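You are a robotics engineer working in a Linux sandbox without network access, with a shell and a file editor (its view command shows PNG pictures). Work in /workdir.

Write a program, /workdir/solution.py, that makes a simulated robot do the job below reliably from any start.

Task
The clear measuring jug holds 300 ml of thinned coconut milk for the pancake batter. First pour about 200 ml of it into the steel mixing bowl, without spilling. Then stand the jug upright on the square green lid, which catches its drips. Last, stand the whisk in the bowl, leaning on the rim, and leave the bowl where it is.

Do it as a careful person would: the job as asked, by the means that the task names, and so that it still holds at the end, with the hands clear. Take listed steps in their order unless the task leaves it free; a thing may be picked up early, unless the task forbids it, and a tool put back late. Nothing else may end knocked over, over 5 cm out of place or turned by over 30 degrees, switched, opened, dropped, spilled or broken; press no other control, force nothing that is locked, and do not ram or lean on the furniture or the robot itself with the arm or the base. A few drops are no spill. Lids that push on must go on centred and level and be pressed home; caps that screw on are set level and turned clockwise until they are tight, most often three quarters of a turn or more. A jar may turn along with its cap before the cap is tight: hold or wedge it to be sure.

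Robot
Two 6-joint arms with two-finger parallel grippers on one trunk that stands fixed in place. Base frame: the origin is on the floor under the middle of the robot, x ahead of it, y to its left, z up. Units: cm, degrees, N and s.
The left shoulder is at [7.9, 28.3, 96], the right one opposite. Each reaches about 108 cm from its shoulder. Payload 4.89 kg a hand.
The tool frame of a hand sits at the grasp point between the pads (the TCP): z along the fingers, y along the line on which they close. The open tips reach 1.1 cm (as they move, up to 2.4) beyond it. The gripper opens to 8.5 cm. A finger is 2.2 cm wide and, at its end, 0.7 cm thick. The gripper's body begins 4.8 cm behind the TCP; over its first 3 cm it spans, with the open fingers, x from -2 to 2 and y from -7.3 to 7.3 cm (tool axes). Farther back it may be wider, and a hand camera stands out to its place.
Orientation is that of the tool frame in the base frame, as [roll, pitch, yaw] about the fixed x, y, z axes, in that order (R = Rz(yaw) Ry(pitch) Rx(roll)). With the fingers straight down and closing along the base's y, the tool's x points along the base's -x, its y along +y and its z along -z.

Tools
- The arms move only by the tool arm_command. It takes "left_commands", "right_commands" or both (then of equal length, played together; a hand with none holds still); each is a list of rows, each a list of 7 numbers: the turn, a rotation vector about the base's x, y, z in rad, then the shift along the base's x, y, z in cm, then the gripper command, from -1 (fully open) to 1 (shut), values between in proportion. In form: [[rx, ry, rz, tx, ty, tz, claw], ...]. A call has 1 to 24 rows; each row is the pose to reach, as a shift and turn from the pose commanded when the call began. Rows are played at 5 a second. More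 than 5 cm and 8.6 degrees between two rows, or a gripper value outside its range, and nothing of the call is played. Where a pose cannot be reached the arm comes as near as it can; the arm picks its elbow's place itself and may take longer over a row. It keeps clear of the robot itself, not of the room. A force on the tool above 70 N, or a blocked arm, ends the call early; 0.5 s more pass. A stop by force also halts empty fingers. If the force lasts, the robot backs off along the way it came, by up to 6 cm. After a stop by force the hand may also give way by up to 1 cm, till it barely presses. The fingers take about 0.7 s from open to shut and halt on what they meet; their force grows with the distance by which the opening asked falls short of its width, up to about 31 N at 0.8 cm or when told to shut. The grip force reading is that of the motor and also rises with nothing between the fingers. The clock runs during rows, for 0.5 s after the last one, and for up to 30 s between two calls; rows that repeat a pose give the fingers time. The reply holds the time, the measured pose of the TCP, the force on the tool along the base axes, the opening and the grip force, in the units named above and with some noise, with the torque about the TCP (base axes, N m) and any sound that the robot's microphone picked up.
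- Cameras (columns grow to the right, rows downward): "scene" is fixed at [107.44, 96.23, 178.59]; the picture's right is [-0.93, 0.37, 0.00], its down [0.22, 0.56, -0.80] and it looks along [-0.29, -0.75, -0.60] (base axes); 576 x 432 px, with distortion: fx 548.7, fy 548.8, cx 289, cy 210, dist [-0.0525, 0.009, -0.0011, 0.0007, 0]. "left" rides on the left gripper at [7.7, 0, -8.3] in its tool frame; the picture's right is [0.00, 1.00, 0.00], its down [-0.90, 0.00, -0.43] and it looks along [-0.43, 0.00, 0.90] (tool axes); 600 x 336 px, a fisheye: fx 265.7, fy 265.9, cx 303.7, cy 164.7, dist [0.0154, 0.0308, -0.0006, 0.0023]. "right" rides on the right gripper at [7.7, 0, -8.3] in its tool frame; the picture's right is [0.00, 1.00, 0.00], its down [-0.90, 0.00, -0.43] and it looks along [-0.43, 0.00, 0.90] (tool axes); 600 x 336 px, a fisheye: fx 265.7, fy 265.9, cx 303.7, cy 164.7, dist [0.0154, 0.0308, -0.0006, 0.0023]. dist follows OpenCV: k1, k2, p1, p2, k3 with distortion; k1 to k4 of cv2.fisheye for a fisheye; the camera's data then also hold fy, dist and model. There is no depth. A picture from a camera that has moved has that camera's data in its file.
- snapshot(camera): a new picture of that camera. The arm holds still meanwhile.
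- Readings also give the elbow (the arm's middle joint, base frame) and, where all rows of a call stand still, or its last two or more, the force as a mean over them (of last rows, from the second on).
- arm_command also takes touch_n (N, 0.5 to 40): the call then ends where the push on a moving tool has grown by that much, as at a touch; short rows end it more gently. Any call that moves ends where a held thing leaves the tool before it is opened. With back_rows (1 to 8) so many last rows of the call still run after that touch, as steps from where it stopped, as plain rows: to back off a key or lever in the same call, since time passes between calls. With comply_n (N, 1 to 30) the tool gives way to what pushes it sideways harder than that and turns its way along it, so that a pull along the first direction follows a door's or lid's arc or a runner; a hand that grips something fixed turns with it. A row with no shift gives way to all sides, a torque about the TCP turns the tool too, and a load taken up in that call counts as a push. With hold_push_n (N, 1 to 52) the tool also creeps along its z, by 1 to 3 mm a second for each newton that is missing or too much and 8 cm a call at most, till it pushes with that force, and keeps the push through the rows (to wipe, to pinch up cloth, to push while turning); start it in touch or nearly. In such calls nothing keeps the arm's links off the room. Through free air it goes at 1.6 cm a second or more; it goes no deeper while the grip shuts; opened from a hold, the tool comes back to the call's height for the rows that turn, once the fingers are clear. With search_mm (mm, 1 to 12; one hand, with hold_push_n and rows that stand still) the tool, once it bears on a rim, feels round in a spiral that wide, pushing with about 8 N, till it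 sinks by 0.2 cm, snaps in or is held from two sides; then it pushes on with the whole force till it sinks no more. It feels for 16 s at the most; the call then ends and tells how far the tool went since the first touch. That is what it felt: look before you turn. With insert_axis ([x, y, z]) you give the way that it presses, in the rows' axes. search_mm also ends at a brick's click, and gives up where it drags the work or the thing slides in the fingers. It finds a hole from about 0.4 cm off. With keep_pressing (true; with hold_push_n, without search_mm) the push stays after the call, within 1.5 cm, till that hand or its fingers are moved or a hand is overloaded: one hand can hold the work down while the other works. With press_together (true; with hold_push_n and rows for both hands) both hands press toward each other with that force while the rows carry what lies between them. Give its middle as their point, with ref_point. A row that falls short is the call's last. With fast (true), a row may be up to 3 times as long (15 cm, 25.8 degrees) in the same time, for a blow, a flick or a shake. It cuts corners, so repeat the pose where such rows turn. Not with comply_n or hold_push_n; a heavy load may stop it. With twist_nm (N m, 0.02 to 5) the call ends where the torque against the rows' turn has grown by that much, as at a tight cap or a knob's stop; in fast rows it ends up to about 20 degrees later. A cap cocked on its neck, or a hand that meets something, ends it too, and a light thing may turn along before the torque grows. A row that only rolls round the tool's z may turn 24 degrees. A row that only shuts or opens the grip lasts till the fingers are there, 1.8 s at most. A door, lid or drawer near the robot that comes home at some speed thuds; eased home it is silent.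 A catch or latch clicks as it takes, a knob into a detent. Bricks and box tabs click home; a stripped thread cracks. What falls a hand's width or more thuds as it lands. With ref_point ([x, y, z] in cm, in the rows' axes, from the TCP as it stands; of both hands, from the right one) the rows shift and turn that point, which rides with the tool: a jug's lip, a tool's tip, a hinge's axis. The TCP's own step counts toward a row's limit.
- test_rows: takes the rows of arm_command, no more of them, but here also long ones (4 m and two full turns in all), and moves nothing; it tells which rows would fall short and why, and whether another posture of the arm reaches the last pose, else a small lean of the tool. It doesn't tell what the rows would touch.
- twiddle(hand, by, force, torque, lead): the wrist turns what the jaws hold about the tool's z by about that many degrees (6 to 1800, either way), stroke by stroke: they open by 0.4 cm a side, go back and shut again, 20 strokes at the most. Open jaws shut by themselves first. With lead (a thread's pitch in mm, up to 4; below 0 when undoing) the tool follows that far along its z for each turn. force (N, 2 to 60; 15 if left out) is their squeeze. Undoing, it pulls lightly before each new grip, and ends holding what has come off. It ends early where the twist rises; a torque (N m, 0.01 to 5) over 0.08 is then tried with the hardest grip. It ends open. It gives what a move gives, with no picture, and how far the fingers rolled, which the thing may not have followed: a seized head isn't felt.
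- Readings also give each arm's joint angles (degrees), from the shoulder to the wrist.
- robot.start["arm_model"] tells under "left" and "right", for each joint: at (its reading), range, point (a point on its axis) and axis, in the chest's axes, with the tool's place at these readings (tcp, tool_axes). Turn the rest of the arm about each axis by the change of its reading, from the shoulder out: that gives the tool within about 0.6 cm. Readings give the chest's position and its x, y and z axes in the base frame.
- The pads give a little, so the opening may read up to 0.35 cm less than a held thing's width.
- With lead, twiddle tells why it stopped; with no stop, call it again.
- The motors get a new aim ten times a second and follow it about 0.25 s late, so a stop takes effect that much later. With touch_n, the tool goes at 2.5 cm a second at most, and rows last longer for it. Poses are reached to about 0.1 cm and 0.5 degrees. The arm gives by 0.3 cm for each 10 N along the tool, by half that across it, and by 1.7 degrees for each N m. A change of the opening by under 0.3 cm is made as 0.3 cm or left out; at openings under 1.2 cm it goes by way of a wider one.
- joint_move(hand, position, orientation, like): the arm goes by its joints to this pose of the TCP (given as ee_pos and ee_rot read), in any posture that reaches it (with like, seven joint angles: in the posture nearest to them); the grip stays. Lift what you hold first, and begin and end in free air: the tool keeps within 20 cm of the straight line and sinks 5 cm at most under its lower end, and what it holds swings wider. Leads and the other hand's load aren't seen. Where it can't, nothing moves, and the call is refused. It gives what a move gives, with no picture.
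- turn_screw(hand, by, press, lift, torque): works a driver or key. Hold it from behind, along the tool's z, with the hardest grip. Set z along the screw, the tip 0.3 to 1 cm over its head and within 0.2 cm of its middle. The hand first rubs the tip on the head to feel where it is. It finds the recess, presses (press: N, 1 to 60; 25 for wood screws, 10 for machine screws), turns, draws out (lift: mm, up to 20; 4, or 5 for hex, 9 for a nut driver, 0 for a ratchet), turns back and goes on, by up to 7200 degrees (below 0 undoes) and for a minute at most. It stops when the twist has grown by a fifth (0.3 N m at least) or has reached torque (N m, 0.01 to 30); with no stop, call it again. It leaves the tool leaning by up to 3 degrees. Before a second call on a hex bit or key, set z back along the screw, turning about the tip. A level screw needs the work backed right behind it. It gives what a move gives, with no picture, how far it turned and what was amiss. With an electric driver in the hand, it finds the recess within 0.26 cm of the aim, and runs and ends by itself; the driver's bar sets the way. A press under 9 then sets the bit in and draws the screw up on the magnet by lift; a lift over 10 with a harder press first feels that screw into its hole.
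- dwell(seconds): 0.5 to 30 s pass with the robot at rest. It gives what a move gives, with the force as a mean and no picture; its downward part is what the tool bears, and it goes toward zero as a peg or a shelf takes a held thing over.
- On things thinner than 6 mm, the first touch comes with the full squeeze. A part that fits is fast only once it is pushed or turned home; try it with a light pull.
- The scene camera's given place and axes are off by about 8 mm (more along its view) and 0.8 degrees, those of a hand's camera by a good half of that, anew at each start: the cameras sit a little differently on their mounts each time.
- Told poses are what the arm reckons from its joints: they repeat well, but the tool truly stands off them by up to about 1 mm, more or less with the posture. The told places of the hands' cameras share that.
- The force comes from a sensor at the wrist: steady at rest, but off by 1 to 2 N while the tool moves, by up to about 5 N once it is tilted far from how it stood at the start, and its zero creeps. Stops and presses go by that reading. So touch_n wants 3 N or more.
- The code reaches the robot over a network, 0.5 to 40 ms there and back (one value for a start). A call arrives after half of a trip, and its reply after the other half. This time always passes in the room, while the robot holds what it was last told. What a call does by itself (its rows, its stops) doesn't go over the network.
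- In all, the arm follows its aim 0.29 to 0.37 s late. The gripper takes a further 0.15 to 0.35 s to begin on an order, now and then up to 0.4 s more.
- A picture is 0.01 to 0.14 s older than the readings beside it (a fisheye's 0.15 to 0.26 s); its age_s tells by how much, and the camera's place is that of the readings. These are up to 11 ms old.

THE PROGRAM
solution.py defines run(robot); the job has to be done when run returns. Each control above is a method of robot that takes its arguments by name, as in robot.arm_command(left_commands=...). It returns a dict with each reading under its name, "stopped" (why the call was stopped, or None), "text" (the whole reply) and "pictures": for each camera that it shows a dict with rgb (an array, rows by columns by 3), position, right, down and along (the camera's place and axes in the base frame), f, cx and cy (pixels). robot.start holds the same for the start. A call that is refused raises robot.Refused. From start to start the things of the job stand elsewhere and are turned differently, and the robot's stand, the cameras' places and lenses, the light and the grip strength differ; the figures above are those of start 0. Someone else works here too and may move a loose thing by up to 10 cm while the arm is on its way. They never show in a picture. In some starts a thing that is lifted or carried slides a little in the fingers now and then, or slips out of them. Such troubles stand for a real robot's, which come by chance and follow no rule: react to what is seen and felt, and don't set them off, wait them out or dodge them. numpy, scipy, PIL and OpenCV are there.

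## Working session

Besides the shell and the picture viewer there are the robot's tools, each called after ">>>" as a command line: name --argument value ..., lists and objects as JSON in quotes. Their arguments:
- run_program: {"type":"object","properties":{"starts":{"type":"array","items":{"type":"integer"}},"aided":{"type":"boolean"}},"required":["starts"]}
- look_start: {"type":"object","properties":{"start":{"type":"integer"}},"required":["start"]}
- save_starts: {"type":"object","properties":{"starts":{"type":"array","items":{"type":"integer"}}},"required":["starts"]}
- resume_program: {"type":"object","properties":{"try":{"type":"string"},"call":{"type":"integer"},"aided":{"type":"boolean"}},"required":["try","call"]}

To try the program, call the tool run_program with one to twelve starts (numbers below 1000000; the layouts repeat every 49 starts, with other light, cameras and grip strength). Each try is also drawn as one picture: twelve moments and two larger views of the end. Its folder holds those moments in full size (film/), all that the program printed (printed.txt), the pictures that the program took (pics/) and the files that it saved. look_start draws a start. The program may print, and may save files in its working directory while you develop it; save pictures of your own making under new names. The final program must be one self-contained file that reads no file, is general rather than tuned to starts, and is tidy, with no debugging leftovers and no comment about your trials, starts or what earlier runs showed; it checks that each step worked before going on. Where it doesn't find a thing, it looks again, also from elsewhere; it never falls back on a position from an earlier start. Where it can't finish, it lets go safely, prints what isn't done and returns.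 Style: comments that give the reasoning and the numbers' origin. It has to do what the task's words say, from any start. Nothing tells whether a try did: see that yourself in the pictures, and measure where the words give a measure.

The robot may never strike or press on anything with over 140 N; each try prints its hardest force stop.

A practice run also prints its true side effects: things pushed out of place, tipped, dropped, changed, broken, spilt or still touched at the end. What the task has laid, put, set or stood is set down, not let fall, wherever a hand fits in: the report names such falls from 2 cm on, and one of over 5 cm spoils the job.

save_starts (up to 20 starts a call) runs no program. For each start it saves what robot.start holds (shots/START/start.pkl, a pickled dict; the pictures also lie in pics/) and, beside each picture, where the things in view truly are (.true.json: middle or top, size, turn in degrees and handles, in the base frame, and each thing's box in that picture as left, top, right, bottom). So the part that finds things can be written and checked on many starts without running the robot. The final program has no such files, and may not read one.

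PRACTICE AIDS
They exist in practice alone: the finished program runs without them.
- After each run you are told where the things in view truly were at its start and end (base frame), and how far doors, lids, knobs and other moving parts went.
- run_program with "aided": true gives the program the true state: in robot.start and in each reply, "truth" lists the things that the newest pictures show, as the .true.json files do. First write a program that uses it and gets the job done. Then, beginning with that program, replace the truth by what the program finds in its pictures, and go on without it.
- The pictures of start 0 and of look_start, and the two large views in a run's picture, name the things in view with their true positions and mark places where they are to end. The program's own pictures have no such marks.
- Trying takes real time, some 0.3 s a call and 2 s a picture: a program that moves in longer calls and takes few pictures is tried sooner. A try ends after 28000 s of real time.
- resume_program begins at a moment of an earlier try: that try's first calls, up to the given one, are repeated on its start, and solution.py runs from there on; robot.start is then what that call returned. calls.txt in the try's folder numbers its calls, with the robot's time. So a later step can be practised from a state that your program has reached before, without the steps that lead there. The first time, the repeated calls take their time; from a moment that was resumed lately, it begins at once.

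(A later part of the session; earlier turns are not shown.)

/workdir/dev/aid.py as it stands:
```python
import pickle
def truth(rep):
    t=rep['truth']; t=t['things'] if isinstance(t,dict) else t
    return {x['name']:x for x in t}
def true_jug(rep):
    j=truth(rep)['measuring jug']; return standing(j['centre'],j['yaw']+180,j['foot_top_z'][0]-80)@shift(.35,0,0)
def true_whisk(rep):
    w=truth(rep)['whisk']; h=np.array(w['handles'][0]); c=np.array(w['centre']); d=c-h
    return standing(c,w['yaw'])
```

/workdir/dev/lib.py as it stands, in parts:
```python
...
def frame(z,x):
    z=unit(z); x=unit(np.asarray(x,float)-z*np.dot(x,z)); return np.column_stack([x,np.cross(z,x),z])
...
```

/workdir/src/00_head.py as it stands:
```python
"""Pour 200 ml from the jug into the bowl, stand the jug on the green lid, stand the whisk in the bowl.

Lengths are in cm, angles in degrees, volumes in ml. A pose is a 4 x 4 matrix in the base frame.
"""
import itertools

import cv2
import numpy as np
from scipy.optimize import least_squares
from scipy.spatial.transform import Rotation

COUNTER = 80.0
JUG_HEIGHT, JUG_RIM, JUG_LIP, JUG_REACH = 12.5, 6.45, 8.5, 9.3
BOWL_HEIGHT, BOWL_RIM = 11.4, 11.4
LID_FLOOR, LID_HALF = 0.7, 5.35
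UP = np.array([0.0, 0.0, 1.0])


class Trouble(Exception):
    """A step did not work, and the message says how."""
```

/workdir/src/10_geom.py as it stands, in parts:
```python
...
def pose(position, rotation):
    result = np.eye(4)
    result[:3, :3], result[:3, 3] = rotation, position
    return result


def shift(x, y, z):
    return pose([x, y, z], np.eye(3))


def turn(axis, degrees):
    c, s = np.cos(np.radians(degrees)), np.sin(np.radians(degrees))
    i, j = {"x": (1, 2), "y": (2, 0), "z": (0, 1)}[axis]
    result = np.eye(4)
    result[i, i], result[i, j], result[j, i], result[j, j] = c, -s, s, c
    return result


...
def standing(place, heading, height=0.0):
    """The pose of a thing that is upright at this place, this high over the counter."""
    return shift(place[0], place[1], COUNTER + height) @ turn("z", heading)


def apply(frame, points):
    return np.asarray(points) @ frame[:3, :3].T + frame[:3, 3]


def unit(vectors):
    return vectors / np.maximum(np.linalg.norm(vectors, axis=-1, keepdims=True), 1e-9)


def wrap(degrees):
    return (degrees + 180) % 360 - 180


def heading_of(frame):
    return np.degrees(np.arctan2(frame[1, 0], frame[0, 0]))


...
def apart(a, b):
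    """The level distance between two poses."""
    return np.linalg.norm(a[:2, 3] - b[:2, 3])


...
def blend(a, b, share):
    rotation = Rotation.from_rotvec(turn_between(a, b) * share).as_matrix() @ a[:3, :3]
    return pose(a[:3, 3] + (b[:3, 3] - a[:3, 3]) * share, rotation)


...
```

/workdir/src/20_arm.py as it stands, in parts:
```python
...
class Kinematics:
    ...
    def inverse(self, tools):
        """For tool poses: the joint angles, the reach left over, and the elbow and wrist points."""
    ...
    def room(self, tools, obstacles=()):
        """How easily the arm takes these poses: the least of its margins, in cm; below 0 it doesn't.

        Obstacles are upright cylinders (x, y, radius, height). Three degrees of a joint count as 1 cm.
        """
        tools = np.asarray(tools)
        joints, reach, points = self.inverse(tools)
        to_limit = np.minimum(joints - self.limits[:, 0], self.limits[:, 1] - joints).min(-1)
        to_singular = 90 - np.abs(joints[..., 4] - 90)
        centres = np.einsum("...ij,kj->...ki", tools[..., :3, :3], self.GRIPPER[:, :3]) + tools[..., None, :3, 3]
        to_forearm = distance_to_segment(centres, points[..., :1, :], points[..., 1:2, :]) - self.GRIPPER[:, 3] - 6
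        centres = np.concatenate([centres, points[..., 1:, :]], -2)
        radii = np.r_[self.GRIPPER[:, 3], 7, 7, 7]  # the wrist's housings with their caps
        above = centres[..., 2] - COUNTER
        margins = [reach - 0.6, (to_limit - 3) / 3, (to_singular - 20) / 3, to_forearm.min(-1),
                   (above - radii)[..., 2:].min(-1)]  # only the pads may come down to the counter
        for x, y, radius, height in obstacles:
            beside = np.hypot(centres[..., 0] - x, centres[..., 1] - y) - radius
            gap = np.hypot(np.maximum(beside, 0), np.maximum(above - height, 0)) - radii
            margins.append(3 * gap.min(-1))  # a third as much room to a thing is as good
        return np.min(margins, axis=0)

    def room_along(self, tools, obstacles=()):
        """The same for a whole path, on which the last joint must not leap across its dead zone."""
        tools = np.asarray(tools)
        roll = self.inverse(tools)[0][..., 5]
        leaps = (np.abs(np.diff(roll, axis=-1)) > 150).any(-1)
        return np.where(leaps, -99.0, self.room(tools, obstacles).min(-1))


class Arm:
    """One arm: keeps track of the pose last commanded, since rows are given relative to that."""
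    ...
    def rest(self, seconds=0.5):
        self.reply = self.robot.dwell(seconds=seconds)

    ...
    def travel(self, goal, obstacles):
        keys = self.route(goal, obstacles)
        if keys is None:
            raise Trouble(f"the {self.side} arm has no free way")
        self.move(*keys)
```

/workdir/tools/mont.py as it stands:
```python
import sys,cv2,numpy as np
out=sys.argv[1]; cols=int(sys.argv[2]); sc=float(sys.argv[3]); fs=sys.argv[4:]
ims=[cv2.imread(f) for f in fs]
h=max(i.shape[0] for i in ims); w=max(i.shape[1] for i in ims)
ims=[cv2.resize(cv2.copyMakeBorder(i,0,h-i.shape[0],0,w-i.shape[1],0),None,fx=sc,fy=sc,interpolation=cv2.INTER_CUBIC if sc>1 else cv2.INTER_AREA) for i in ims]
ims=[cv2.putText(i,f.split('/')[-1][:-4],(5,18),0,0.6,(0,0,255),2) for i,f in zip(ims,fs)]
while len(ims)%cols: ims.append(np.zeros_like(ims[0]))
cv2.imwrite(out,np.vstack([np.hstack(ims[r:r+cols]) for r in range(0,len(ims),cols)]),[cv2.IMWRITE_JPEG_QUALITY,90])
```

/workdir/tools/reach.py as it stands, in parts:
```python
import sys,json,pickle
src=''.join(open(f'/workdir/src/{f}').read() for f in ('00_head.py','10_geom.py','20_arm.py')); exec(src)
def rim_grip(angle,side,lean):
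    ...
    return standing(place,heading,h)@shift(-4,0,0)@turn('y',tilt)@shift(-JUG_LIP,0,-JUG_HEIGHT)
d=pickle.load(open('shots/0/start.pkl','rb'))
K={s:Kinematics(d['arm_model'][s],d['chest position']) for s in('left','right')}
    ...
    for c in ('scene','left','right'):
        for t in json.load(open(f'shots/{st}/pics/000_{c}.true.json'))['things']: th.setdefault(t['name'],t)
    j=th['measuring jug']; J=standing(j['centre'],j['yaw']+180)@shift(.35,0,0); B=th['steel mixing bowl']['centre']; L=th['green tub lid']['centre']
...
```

View /workdir/v/m1.jpg

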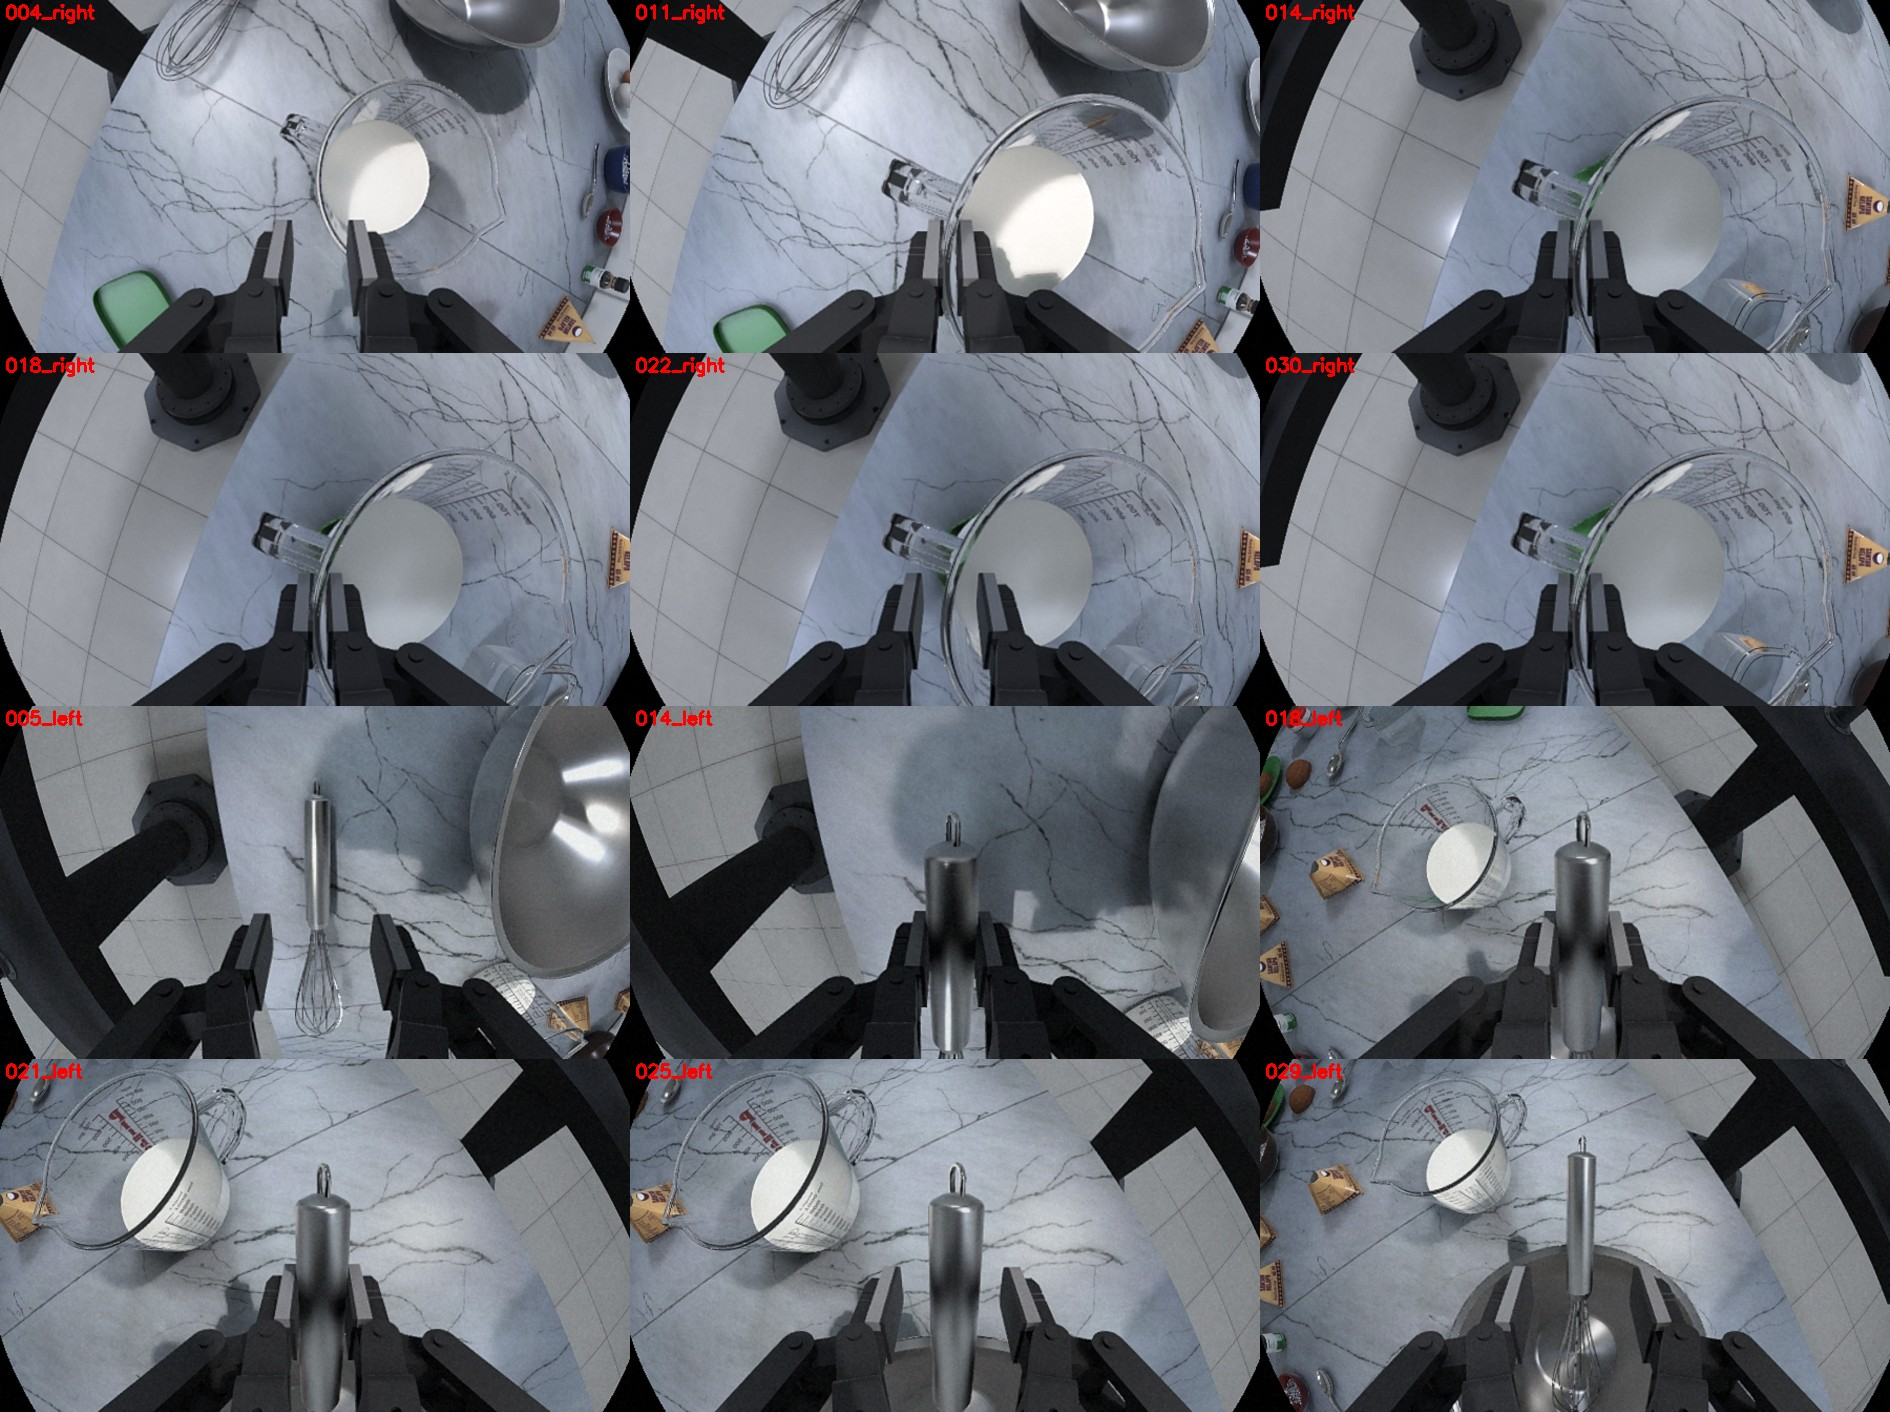

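```bash
cd /workdir; cat > dev/e11.py <<'E'
def cam_pose(p): return pose(p['position'],np.column_stack([p['right'],p['down'],p['along']]))
def viewing(mount,eye,at,up):
    z=unit(np.subtract(at,eye).astype(float)); x=unit(np.cross(z,up)); 
    return pose(eye,np.column_stack([x,np.cross(z,x),z]))@np.linalg.inv(mount)
def run(robot):
    a=Arm(robot,'left'); mount=np.linalg.inv(a.measured)@cam_pose(robot.start['pictures']['left']); print(mount.round(3))
    out=[]
    for eye,at in (((55,35,112),(120,25,125)),((55,30,145),(120,20,130)),((75,30,118),(120,15,125)),((60,5,125),(120,-10,115))):
        for up in (UP,-UP):
            T=viewing(mount,eye,at,up)
            print(eye,up,a.model.room(T),a.model.inverse(T)[0].round())
            if a.model.room(T)>0:
                a.travel(T,[]); a.rest(); out.append(robot.snapshot(camera='left')['pictures']['left']); break
    pickle.dump(out,open('views.pkl','wb'))
E
cat src/00_head.py src/10_geom.py src/20_arm.py dev/aid.py dev/e11.py > solution.py
```

```text
(no output)
```

>>> run_program --starts '[34]' --aided true

```text
start 34: the program ran to its end; ended at 23 s after 14 calls; force stops 0; side effects: none; picture: runs/016_start34/film.png
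truly, at the start (base frame, cm): measuring jug middle [76.5, -5.4, 86.3], turned -176.0 degrees; steel mixing bowl middle [75.5, 20.0, 85.7], turned -82.0 degrees; green tub lid middle [61.4, -33.0, 80.5], turned 52.0 degrees; whisk middle [54.7, 7.6, 82.7], turned -95.0 degrees; mixing bowl top [75.5, 20.0, 80.4], turned -82.0 degrees
truly, at the end (base frame, cm): measuring jug middle [76.5, -5.4, 86.3], turned -176.0 degrees; steel mixing bowl middle [76.2, 17.2, 85.7], turned -82.0 degrees; green tub lid middle [61.4, -33.0, 80.5], turned 52.0 degrees; whisk middle [54.7, 7.6, 82.7], turned -95.0 degrees; mixing bowl top [76.2, 17.2, 80.4], turned -82.0 degrees
[[ 1.00e-03 -9.02e-01 -4.31e-01  7.76e+00]
 [ 1.00e+00  1.00e-03 -0.00e+00 -1.00e-02]
 [ 1.00e-03 -4.31e-01  9.02e-01 -8.29e+00]
 [ 0.00e+00  0.00e+00  0.00e+00  1.00e+00]]
(55, 35, 112) [0. 0. 1.] -3.3063788421119775 [ -11.   47.  112.  -73.   74. -168.]
(55, 35, 112) [-0. -0. -1.] 9.584049658360193 [-14.   0. 129. 203.  68.  -6.]
(55, 30, 145) [0. 0. 1.] -1.5977501251931774 [  -6.   -0.  111.  215.   76. -177.]
(55, 30, 145) [-0. -0. -1.] 8.566538634230142 [ -4.  -3.  71. 119.  80.  -8.]
(75, 30, 118) [0. 0. 1.] 1.6449535012734582 [  -4.   56.   73.  256.   72. -167.]
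(60, 5, 125) [0. 0. 1.] -1.6291858561354975 [ 25.  37.  95. 239. 100. 177.]
(60, 5, 125) [-0. -0. -1.] 6.936183503764195 [ 24.  15.  82. 152.  98.   6.]
```

```bash
cd /workdir; P=runs/016_start34/pics; python tools/mont.py v/m1.jpg 2 1.5 $(ls $P/*left.png | sed -n '2,7p')
```

```text
(no output)
```

View /workdir/v/m1.jpg

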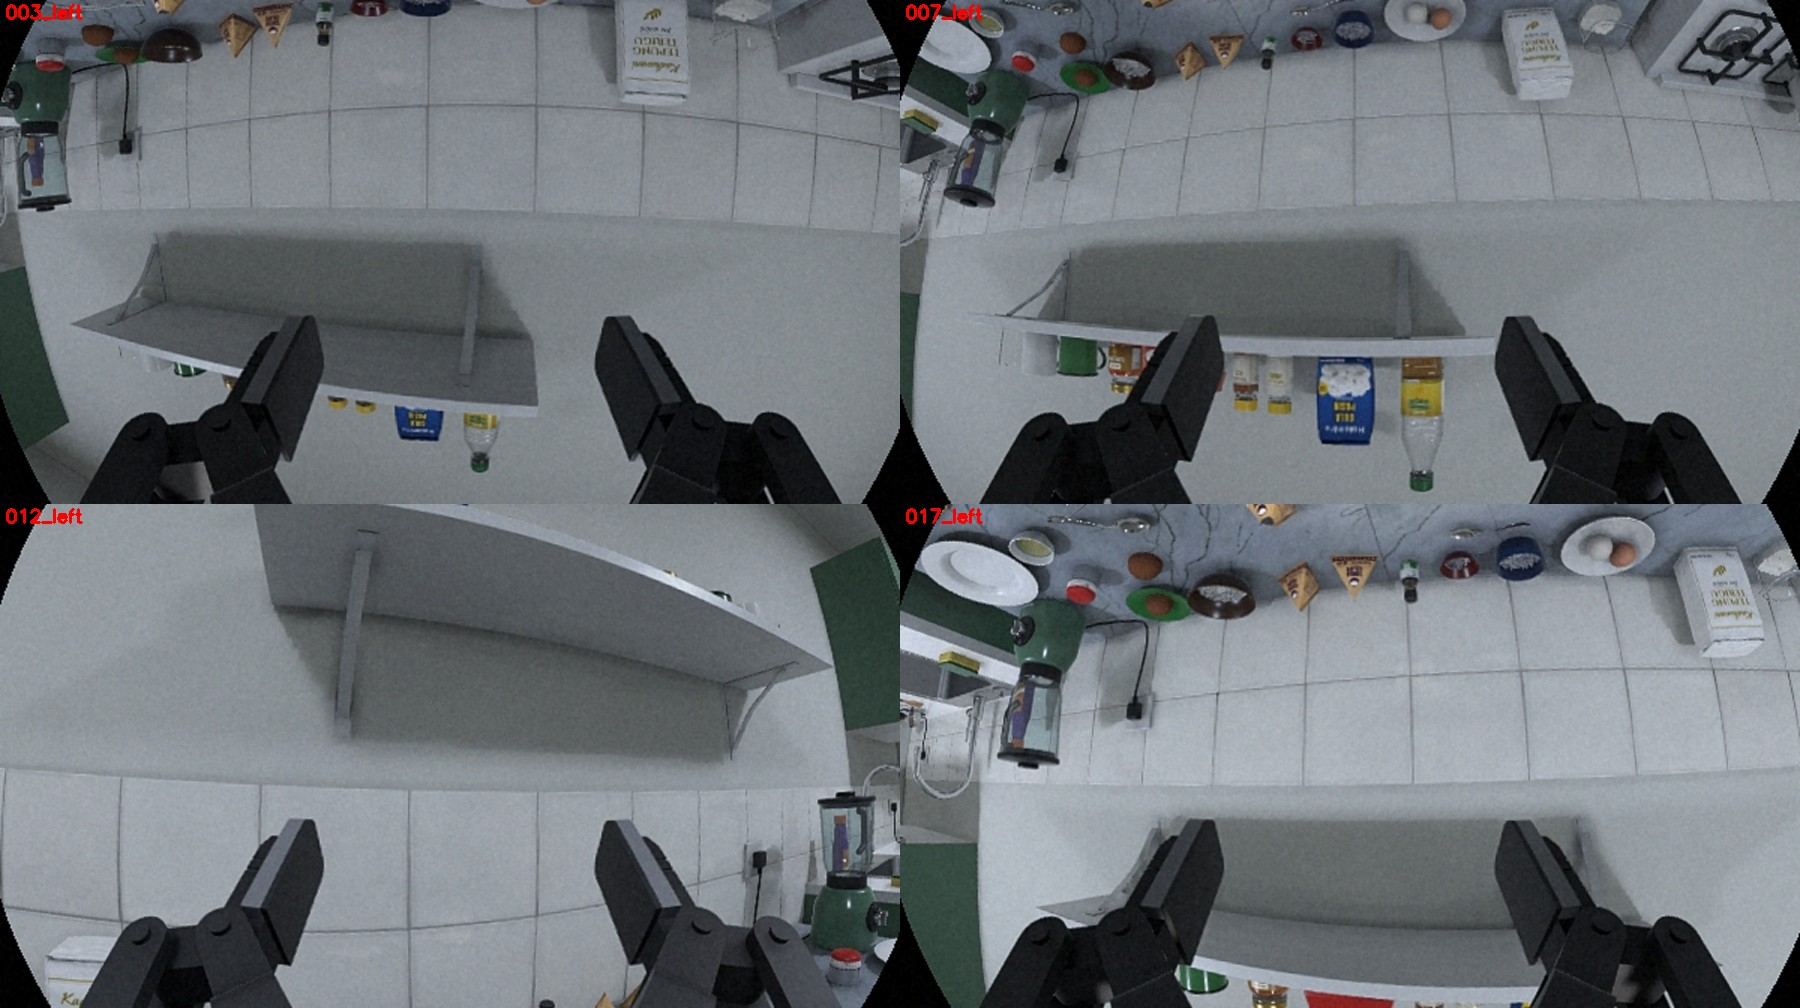

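View /workdir/runs/016_start34/film.png

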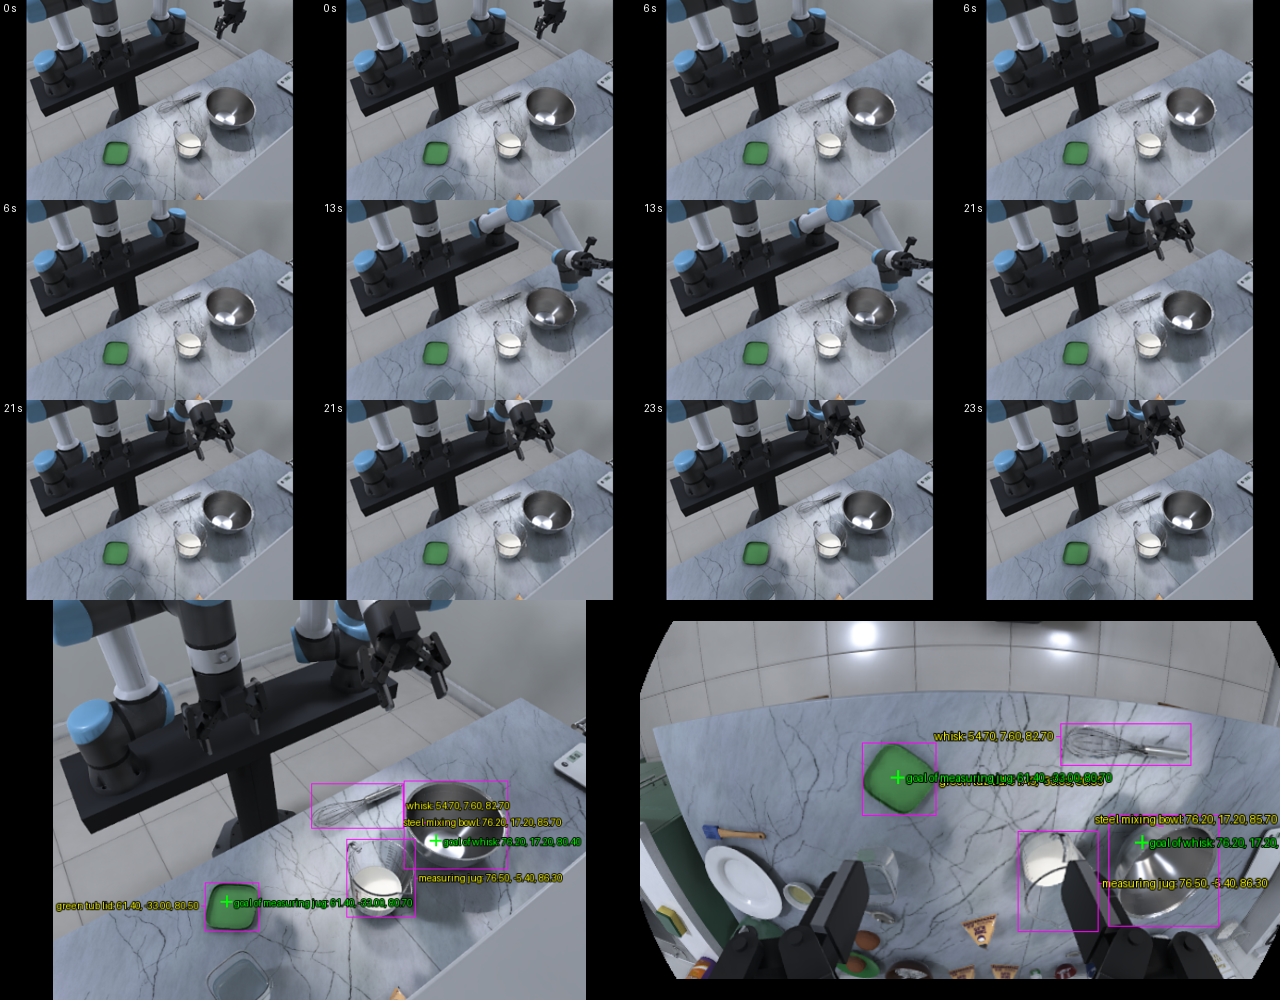

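```bash
cd /workdir; cat > src/40_plan.py <<'E'

# ---------------------------------------------------------------- planning

HEADINGS = np.arange(-180, 180, 15)
CARRY = 14.0  # things travel this high, over the bowl, the jug and the small things on the counter
BACK = 8.0  # a grasp begins this far back, where the camera has the whole jug in view
EASY = 4.0  # more room than this is no better


def rim_grip(angle, side, lean):
    """The pads on the jug's wall, 1.5 cm under the rim and so many degrees round from the spout.

    They follow the wall's flare. The hand leans along the wall, camera up, toward either side.
    """
    return (turn("z", angle) @ shift(6.0, 0, JUG_HEIGHT - 1.5) @ turn("y", 6.5)
            @ turn("z", 90 * side) @ turn("y", 180 + lean) @ shift(0, 0, -0.5))


def whisk_grip(side, lean):
    """The pads on the outer half of the handle, which ends up outside the bowl.

    The shut tips reach 2.3 cm past the TCP, so it stays high enough for them to miss the counter.
    """
    back = 1.3 + abs(lean) / 50
    return shift(-9.0, 0, 1.3) @ turn("y", -lean) @ turn("z", 90 + 90 * side) @ turn("y", 180) @ shift(0, 0, -back)


# The jug's slim handle pivots between the pads, and so does the wall at its sides once the jug is
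# tipped. Right beside the handle the tipping load presses across the pads, which they bear well.
POURING_GRIPS = [rim_grip(*g) for g in itertools.product((156, -156), (1, -1), (15, 25, 35))]
CARRYING_GRIPS = [rim_grip(sign * angle, side, lean) for sign, angle, side, lean
                  in itertools.product((1, -1), (55, 80, 105, 130, 154), (1, -1), (15, 35))]
WHISK_GRIPS = [whisk_grip(*g) for g in itertools.product((1, -1), (-15, 0, 15, 30))]


def tipped(bowl, heading, tilt):
    """The jug tipped about its lip, which stays 4 cm short of the bowl's middle.

    The lip comes down as far as leaves 2 cm between the jug's belly and the bowl's rim.
    """
    height = np.interp(tilt, [0, 30, 48, 56, 68], [CARRY + JUG_HEIGHT, 20.8, 16.6, 15.5, 14.6])
    return (standing(bowl[:2, 3], heading, height) @ shift(-4, 0, 0) @ turn("y", tilt)
            @ shift(-JUG_LIP, 0, -JUG_HEIGHT))


def leaning(bowl, heading):
    """The whisk as it comes to rest in the bowl: raised by 40 degrees, its balloon just past the middle."""
    return standing(bowl[:2, 3], heading) @ shift(-5.85, 0, 10.0) @ turn("y", 40) @ shift(0, 0, -WHISK_RADIUS)


def all_round(place, height=0.0):
    return np.array([standing(place[:2, 3], heading, height) for heading in HEADINGS])


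class Hold:
    """A way to hold a thing: the arm, and the pose of its tool in the thing's frame."""

    def __init__(self, arm, grip):
        self.arm, self.grip = arm, grip

    def ease(self, places, obstacles):
        """The room for taking the thing from each of these poses, or for setting it down there."""
        tools = places @ self.grip
        path = np.stack([tools @ shift(0, 0, -BACK), tools, shift(0, 0, CARRY) @ tools], -3)
        return self.arm.model.room_along(path, obstacles)

    def effort(self, before, after):
        """A small cost for turning the wrist, by which the simplest of equally easy ways wins."""
        rolls = [self.arm.model.inverse(thing @ self.grip)[0][..., 5] for thing in (before, after)]
        return np.abs(rolls[1] - rolls[0]) / 200

    def best_place(self, places, coming_from, obstacles):
        """(room, pose): the best of these poses to set the thing down in."""
        room = self.ease(places, obstacles)
        best = np.argmax(np.minimum(room, EASY) - self.effort(coming_from, places))
        return room[best], places[best]

    def best_pour(self, bowl, jug, obstacles):
        """(room, heading): pour from the side on which the jug stood or nearby, never from the back wall."""
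        paths = np.array([[tipped(bowl, heading, tilt) for tilt in (0, 30, 48, 60, 74)] for heading in HEADINGS])
        room = self.arm.model.room_along(paths @ self.grip, obstacles)
        off = np.abs(wrap(HEADINGS - bearing(bowl[:2, 3] - jug[:2, 3])))
        room[(np.abs(HEADINGS) > 120) | (off > 100)] = -99
        best = np.argmax(np.minimum(room, EASY) - off / 100)
        return room[best], HEADINGS[best]

    def way(self, start, goal, obstacles):
        """Tool poses that carry the thing from one pose to another, turning it about the vertical.

        It turns whichever way round the wrist allows, and is drawn toward the shoulder if reach runs out.
        """
        model, shares = self.arm.model, np.linspace(0, 1, 21)[1:]
        short = wrap(heading_of(goal) - heading_of(start))
        inward = unit((model.base - (start[:3, 3] + goal[:3, 3]) / 2) * [1, 1, 0])
        ends = model.room([start @ self.grip, goal @ self.grip], obstacles).min()
        for drawn, swing in itertools.product((0, 6, 14), (short, short - np.copysign(360, short))):
            unswung = pose(goal[:3, 3], (turn("z", -swing) @ goal)[:3, :3])
            tools = []
            for share in shares:
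                thing = blend(start, unswung, share)
                position = thing[:3, 3] + inward * drawn * np.sin(np.pi * share)
                tools.append(pose(position, (turn("z", swing * share) @ thing)[:3, :3]) @ self.grip)
            if model.room_along([start @ self.grip] + tools, obstacles) >= min(ends - 0.3, 0.5):
                return tools
        raise Trouble(f"the {self.arm.side} arm has no free way with its load")


def best_hold(holds, onward, place, obstacles):
    """(room, hold): the best hold to take a thing from its place, given each hold's room further on."""
    room = np.minimum([hold.ease(place, obstacles) for hold in holds], onward)
    best = np.argmax(room)
    return room[best], holds[best]


def stopovers(jug, others, obstacles):
    """Poses to stand the jug in for a new grip: where it stood, or on the way to the job's other things.

    Between them the counter is free, as long as the handle keeps clear of the things themselves.
    """
    here = jug[:2, 3]
    ways = [unit(a[:2, 3] + b[:2, 3] - 2 * here) for a, b in itertools.combinations_with_replacement(others, 2)]
    places = [here] + [here + way * far for way in ways for far in (5, 10, 16, 22)]
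    clear = [min(np.hypot(p[0] - x, p[1] - y) - radius for x, y, radius, _ in obstacles) for p in places]
    places = [p for p, gap in zip(places, clear) if gap > JUG_REACH + 1.5] or [here]
    return np.array([standing(p, heading) for p in places for heading in HEADINGS])


def best_relay(first, so_far, second, onward, stops, origin, obstacles):
    """(room, hold, pose): which first hold stands the jug where, so that one of the second can go on."""
    def table(holds, limits):
        return np.array([np.minimum(hold.ease(stops, obstacles), limit) if limit > 0 else np.full(len(stops), -99.0)
                         for hold, limit in zip(holds, limits)])

    room = np.minimum(table(first, so_far), table(second, onward).max(0))
    cost = np.linalg.norm(stops[:, :2, 3] - origin[:2, 3], axis=1) / 15
    cost = cost + np.array([hold.effort(origin, stops) for hold in first])
    i, j = np.unravel_index(np.argmax(np.where(room > 0, np.minimum(room, EASY) - cost, -99)), room.shape)
    return room[i, j], first[i], stops[j]
E
python - <<'E'
import re
p='/workdir/src/10_geom.py'; s=open(p).read()
s=s.replace('''def heading_of(frame):
    return np.degrees(np.arctan2(frame[1, 0], frame[0, 0]))
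''','''def bearing(vector):
    return np.degrees(np.arctan2(vector[1], vector[0]))


def heading_of(frame):
    return bearing(frame[:2, 0])
''')
open(p,'w').write(s)
p='/workdir/src/00_head.py'; s=open(p).read()
s=s.replace("LID_FLOOR, LID_HALF = 0.7, 5.35","LID_SEAT, LID_HALF = 0.6, 5.35\nWHISK_RADIUS = 2.7\nSHELF_FRONT, SHELF_UNDERSIDE = 92.0, 142.0")
open(p,'w').write(s)
p='/workdir/src/20_arm.py'; s=open(p).read()
s=s.replace('''        margins = [reach - 0.6, (to_limit - 3) / 3, (to_singular - 20) / 3, to_forearm.min(-1),
''','''        to_shelf = np.maximum(SHELF_FRONT - centres[..., 0], SHELF_UNDERSIDE - centres[..., 2]) - radii
        margins = [reach - 0.6, (to_limit - 3) / 3, (to_singular - 20) / 3, to_forearm.min(-1), to_shelf.min(-1),
''')
s=s.replace("(above - radii)[..., 2:].min(-1)]","3 * (above - radii)[..., 2:].min(-1)]")
open(p,'w').write(s)
E
cat > tools/plan.py <<'E'
import sys,json,pickle,time
src=''.join(open(f'/workdir/src/{f}').read() for f in ('00_head.py','10_geom.py','20_arm.py','40_plan.py')); exec(src)
d=pickle.load(open('shots/0/start.pkl','rb'))
class R: start=d
arms=[Arm(R,s) for s in('left','right')]
rng=np.random.default_rng(int(sys.argv[1]) if len(sys.argv)>1 else 0); noise=float(sys.argv[2]) if len(sys.argv)>2 else 0
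def jog(c):
    a=rng.uniform(0,6.28); return np.array(c[:2])+noise*np.array([np.cos(a),np.sin(a)])
PH=[Hold(a,g) for a in arms for g in POURING_GRIPS]; CH=[Hold(a,g) for a in arms for g in CARRYING_GRIPS]; WH=[Hold(a,g) for a in arms for g in WHISK_GRIPS]
for st in range(49):
    th={}
    for c in ('scene','left','right'):
        for t in json.load(open(f'shots/{st}/pics/000_{c}.true.json'))['things']: th.setdefault(t['name'],t)
    j=th['measuring jug']; J=standing(jog(j['centre']),j['yaw']+180)@shift(.35,0,0); B=standing(jog(th['steel mixing bowl']['centre']),0); L=standing(jog(th['green tub lid']['centre']),0); w=th['whisk']; W=standing(jog(w['centre']),w['yaw'])
    if apart(J,B)<21: continue
    t0=time.time()
    ob=[(*B[:2,3],11.5,11.5)]; wob=[(*apply(W,[x,0,0])[:2],3,5.4) for x in(-12,-6,0,6,11)]; lob=[(*L[:2,3],7,1.1)]
    pour=np.array([h.best_pour(B,J,ob)[0] for h in PH]); lid=np.array([h.ease(all_round(L,.6),ob).max() for h in PH])
    on=np.minimum(pour,lid)
    if on.max()<.5: on=pour
    r,h=best_hold(PH,on,J,ob); o=f'{st:2d} pour {pour.max():4.1f} lid {np.minimum(pour,lid).max():4.1f} direct {r:5.1f} {h.arm.side} '
    J0=J
    try:
        if r<.5:
            r,h1,S=best_relay(CH,[h.ease(J,ob) for h in CH],PH,on,stopovers(J,[B,L,W],ob+wob+lob),J,ob)
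            up=shift(0,0,CARRY); h1.way(up@J,up@S,ob)
            o+=f'relay {r:4.1f} {h1.arm.side} {apart(S,J):3.0f}cm {wrap(heading_of(S)-heading_of(J)):4.0f} '; J=S
            r,h=best_hold(PH,on,J,ob); o+=f'then {r:4.1f} {h.arm.side} '
        rp,hd=h.best_pour(B,J0,ob); o+=f'hd {hd} g{PH.index(h)%12} '
        h.way(shift(0,0,CARRY)@J,tipped(B,hd,0),ob)
        rl,P=h.best_place(all_round(L,.6),tipped(B,hd,0),ob); o+=f'lid {rl:4.1f} '
        if rl<.5:
            on2=[c.ease(all_round(L,.6),ob).max() for c in CH]
            r,_,P=best_relay([h],[9],CH,on2,stopovers(J,[B,L,W],ob+wob+lob),J,ob); o+=f'RELAY2 {r:4.1f} '
        h.way(tipped(B,hd,0),shift(0,0,CARRY)@P,ob)
        job=ob+[(*L[:2,3],7.5,13.2)]
        lean=np.array([leaning(B,x) for x in HEADINGS])
        r,h=best_hold(WH,[c.ease(lean,job[1:]).max() for c in WH],W,job); r2,P=h.best_place(lean,W,job[1:]); o+=f'| whisk {r:4.1f} {h.arm.side} g{WH.index(h)%8} hd {heading_of(P):.0f}'
        h.way(shift(0,0,CARRY)@W,shift(0,0,CARRY)@P,job)
    except Trouble as e: o+=' !!! '+str(e)
    print(o,f'{time.time()-t0:.1f}s')
E
python tools/plan.py
```

```text
 0 pour  3.5 lid  3.5 direct -10.2 right relay  3.5 right   5cm   95 then  3.5 left hd 75 g11  !!! the left arm has no free way with its load 0.4s
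 1 pour  0.2 lid  0.2 direct   0.2 left relay  0.2 right   0cm    3 then  0.2 left hd 75 g11  !!! the left arm has no free way with its load 0.4s
 2 pour  5.4 lid  5.4 direct  -5.8 left relay  4.4 right   5cm   57 then  5.3 left hd 75 g11  !!! the left arm has no free way with its load 0.5s
 3 pour  4.3 lid  4.3 direct   4.3 left hd 75 g11  !!! the left arm has no free way with its load 0.2s
 4 pour  5.3 lid  5.3 direct   5.3 left hd 90 g11  !!! the left arm has no free way with its load 0.2s
 5 pour  5.5 lid  0.3 direct  -7.2 left  !!! the right arm has no free way with its load 0.3s
 6 pour  5.0 lid  5.0 direct  -9.4 left relay  4.3 left  10cm  -27 then  4.3 left hd 60 g4 lid  7.2 | whisk  8.4 left g0 hd 150 0.5s
 7 pour  5.4 lid  5.4 direct   5.4 left hd 90 g11  !!! the left arm has no free way with its load 0.2s
 8 pour  3.0 lid  3.0 direct  -7.1 left relay  3.0 right   0cm   65 then  3.0 left hd 90 g11  !!! the left arm has no free way with its load 0.4s
 9 pour  5.3 lid  5.3 direct   0.8 left hd 90 g11 lid  5.4 | whisk  8.8 left g0 hd 120 0.2s
10 pour  6.6 lid  6.6 direct   1.3 left hd 30 g5  !!! the left arm has no free way with its load 0.2s
11 pour  1.3 lid  1.3 direct  -2.1 left relay  1.3 right   0cm  -72 then  1.3 left hd 60 g11  !!! the left arm has no free way with its load 0.4s
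12 pour  5.4 lid -1.7 direct  -4.3 left relay  4.1 right   5cm   57 then  4.1 left hd 90 g11  !!! the left arm has no free way with its load 0.5s
13 pour  3.3 lid  3.3 direct  -1.7 right relay  3.3 right   0cm -167 then  3.3 left hd 60 g11  !!! the left arm has no free way with its load 0.3s
14 pour  5.3 lid  5.3 direct  -8.6 left relay  5.3 right  10cm   97 then  5.3 left hd 90 g11  !!! the left arm has no free way with its load 0.4s
15 pour  5.4 lid  5.4 direct -12.8 left relay  4.5 left  16cm  -72 then  4.5 left hd 90 g11 lid  4.5 | whisk  8.5 left g0 hd 105 0.4s
16 pour  5.3 lid  5.3 direct   0.9 left hd 90 g11 lid  5.6  !!! the left arm has no free way with its load 0.2s
17 pour  5.4 lid  4.8 direct  -2.7 left relay  4.8 right   0cm   70 then  4.8 left hd 90 g11  !!! the left arm has no free way with its load 0.4s
18 pour  5.1 lid  3.9 direct   0.7 left hd 75 g10  !!! the left arm has no free way with its load 0.3s
19 pour  4.9 lid  4.9 direct   4.9 left hd 75 g11  !!! the left arm has no free way with its load 0.2s
20 pour  5.3 lid  5.3 direct   5.2 left hd 90 g11  !!! the left arm has no free way with its load 0.2s
21 pour  0.3 lid  0.3 direct -12.7 left relay  0.3 right   0cm   91 then  0.3 left hd 75 g11  !!! the left arm has no free way with its load 0.6s
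22 pour  2.2 lid  2.2 direct -16.7 left  !!! the right arm has no free way with its load 0.4s
23 pour  1.9 lid  1.9 direct  -5.1 left relay  1.8 left   0cm   33 then  1.9 left hd 90 g11  !!! the left arm has no free way with its load 0.5s
24 pour  4.5 lid  4.5 direct   1.1 left hd 90 g10  !!! the left arm has no free way with its load 0.2s
25 pour  5.1 lid  5.1 direct   5.1 left hd 90 g11  !!! the left arm has no free way with its load 0.2s
26 pour  6.4 lid  5.9 direct   2.1 left hd 45 g5  !!! the left arm has no free way with its load 0.2s
27 pour -1.7 lid -1.7 direct  -2.4 left relay -99.0 left   0cm  155 then -18.4 right hd 105 g4  !!! the right arm has no free way with its load 0.5s
28 pour  6.1 lid  6.1 direct   1.3 left hd 75 g1 lid  5.1 | whisk  9.0 left g0 hd 105 0.3s
29 pour  5.5 lid  5.5 direct  -6.8 left relay  4.4 right   5cm   66 then  4.7 left hd 90 g11  !!! the left arm has no free way with its load 0.5s
30 pour  5.5 lid  3.6 direct -12.5 left relay  3.6 right   0cm -169 then  3.6 left hd 90 g11  !!! the left arm has no free way with its load 0.6s
31 pour  3.6 lid  3.6 direct -16.1 right relay  1.3 left  10cm  -46 then  1.4 left hd 120 g5 lid  5.0 | whisk  7.6 left g0 hd 150 0.5s
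32 pour  3.2 lid  3.2 direct  -9.5 left relay  3.2 right   5cm   43 then  3.2 left hd 90 g11  !!! the left arm has no free way with its load 0.5s
33 pour  4.8 lid  4.8 direct   4.8 left hd 90 g11  !!! the left arm has no free way with its load 0.2s
34 pour  5.6 lid  5.5 direct   5.5 left hd 90 g10 lid  5.5 | whisk  6.3 left g0 hd -150 0.3s
35 pour  1.1 lid  1.1 direct -16.7 left  !!! the left arm has no free way with its load 0.4s
36 pour  3.3 lid -0.0 direct  -3.4 right relay  3.3 right  10cm  -52 then  3.3 left hd 75 g11  !!! the left arm has no free way with its load 0.5s
37 pour  5.4 lid  5.4 direct   5.4 left hd 90 g11  !!! the left arm has no free way with its load 0.2s
38 pour  0.4 lid  0.4 direct -12.9 right relay -99.0 left   0cm    6 then -12.9 right hd 105 g4  !!! the right arm has no free way with its load 0.4s
39 pour  4.3 lid  4.3 direct   1.7 left hd 120 g5  !!! the left arm has no free way with its load 0.2s
40 pour  4.6 lid  4.6 direct -11.1 right  !!! the left arm has no free way with its load 0.3s
41 pour  5.1 lid  3.9 direct   3.9 left hd 90 g11 lid  3.9  !!! the left arm has no free way with its load 0.2s
42 pour  5.1 lid  5.1 direct   0.4 left relay  4.8 left   5cm  -22 then  4.8 left hd 75 g11 lid  2.8 | whisk  5.7 left g0 hd 120 0.4s
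43 pour -2.1 lid -2.1 direct  -2.3 left relay -99.0 left   0cm  168 then -25.4 left hd 90 g6 lid -3.0 RELAY2  4.4 | whisk -5.3 left g0 hd 165 0.9s
44 pour  5.1 lid  5.1 direct   5.0 left hd 90 g11  !!! the left arm has no free way with its load 0.2s
45 pour  4.3 lid  4.3 direct   4.3 left hd 75 g11  !!! the left arm has no free way with its load 0.2s
46 pour  4.8 lid -2.8 direct   0.9 left hd 120 g5 lid -4.3 RELAY2  4.4 | whisk  9.0 left g0 hd 90 0.6s
47 pour  3.8 lid -0.3 direct   1.1 left hd 120 g5  !!! the left arm has no free way with its load 0.2s
48 pour  5.3 lid  5.3 direct   1.4 left hd 60 g4 lid  8.1 | whisk  8.7 left g0 hd 120 0.2s
```

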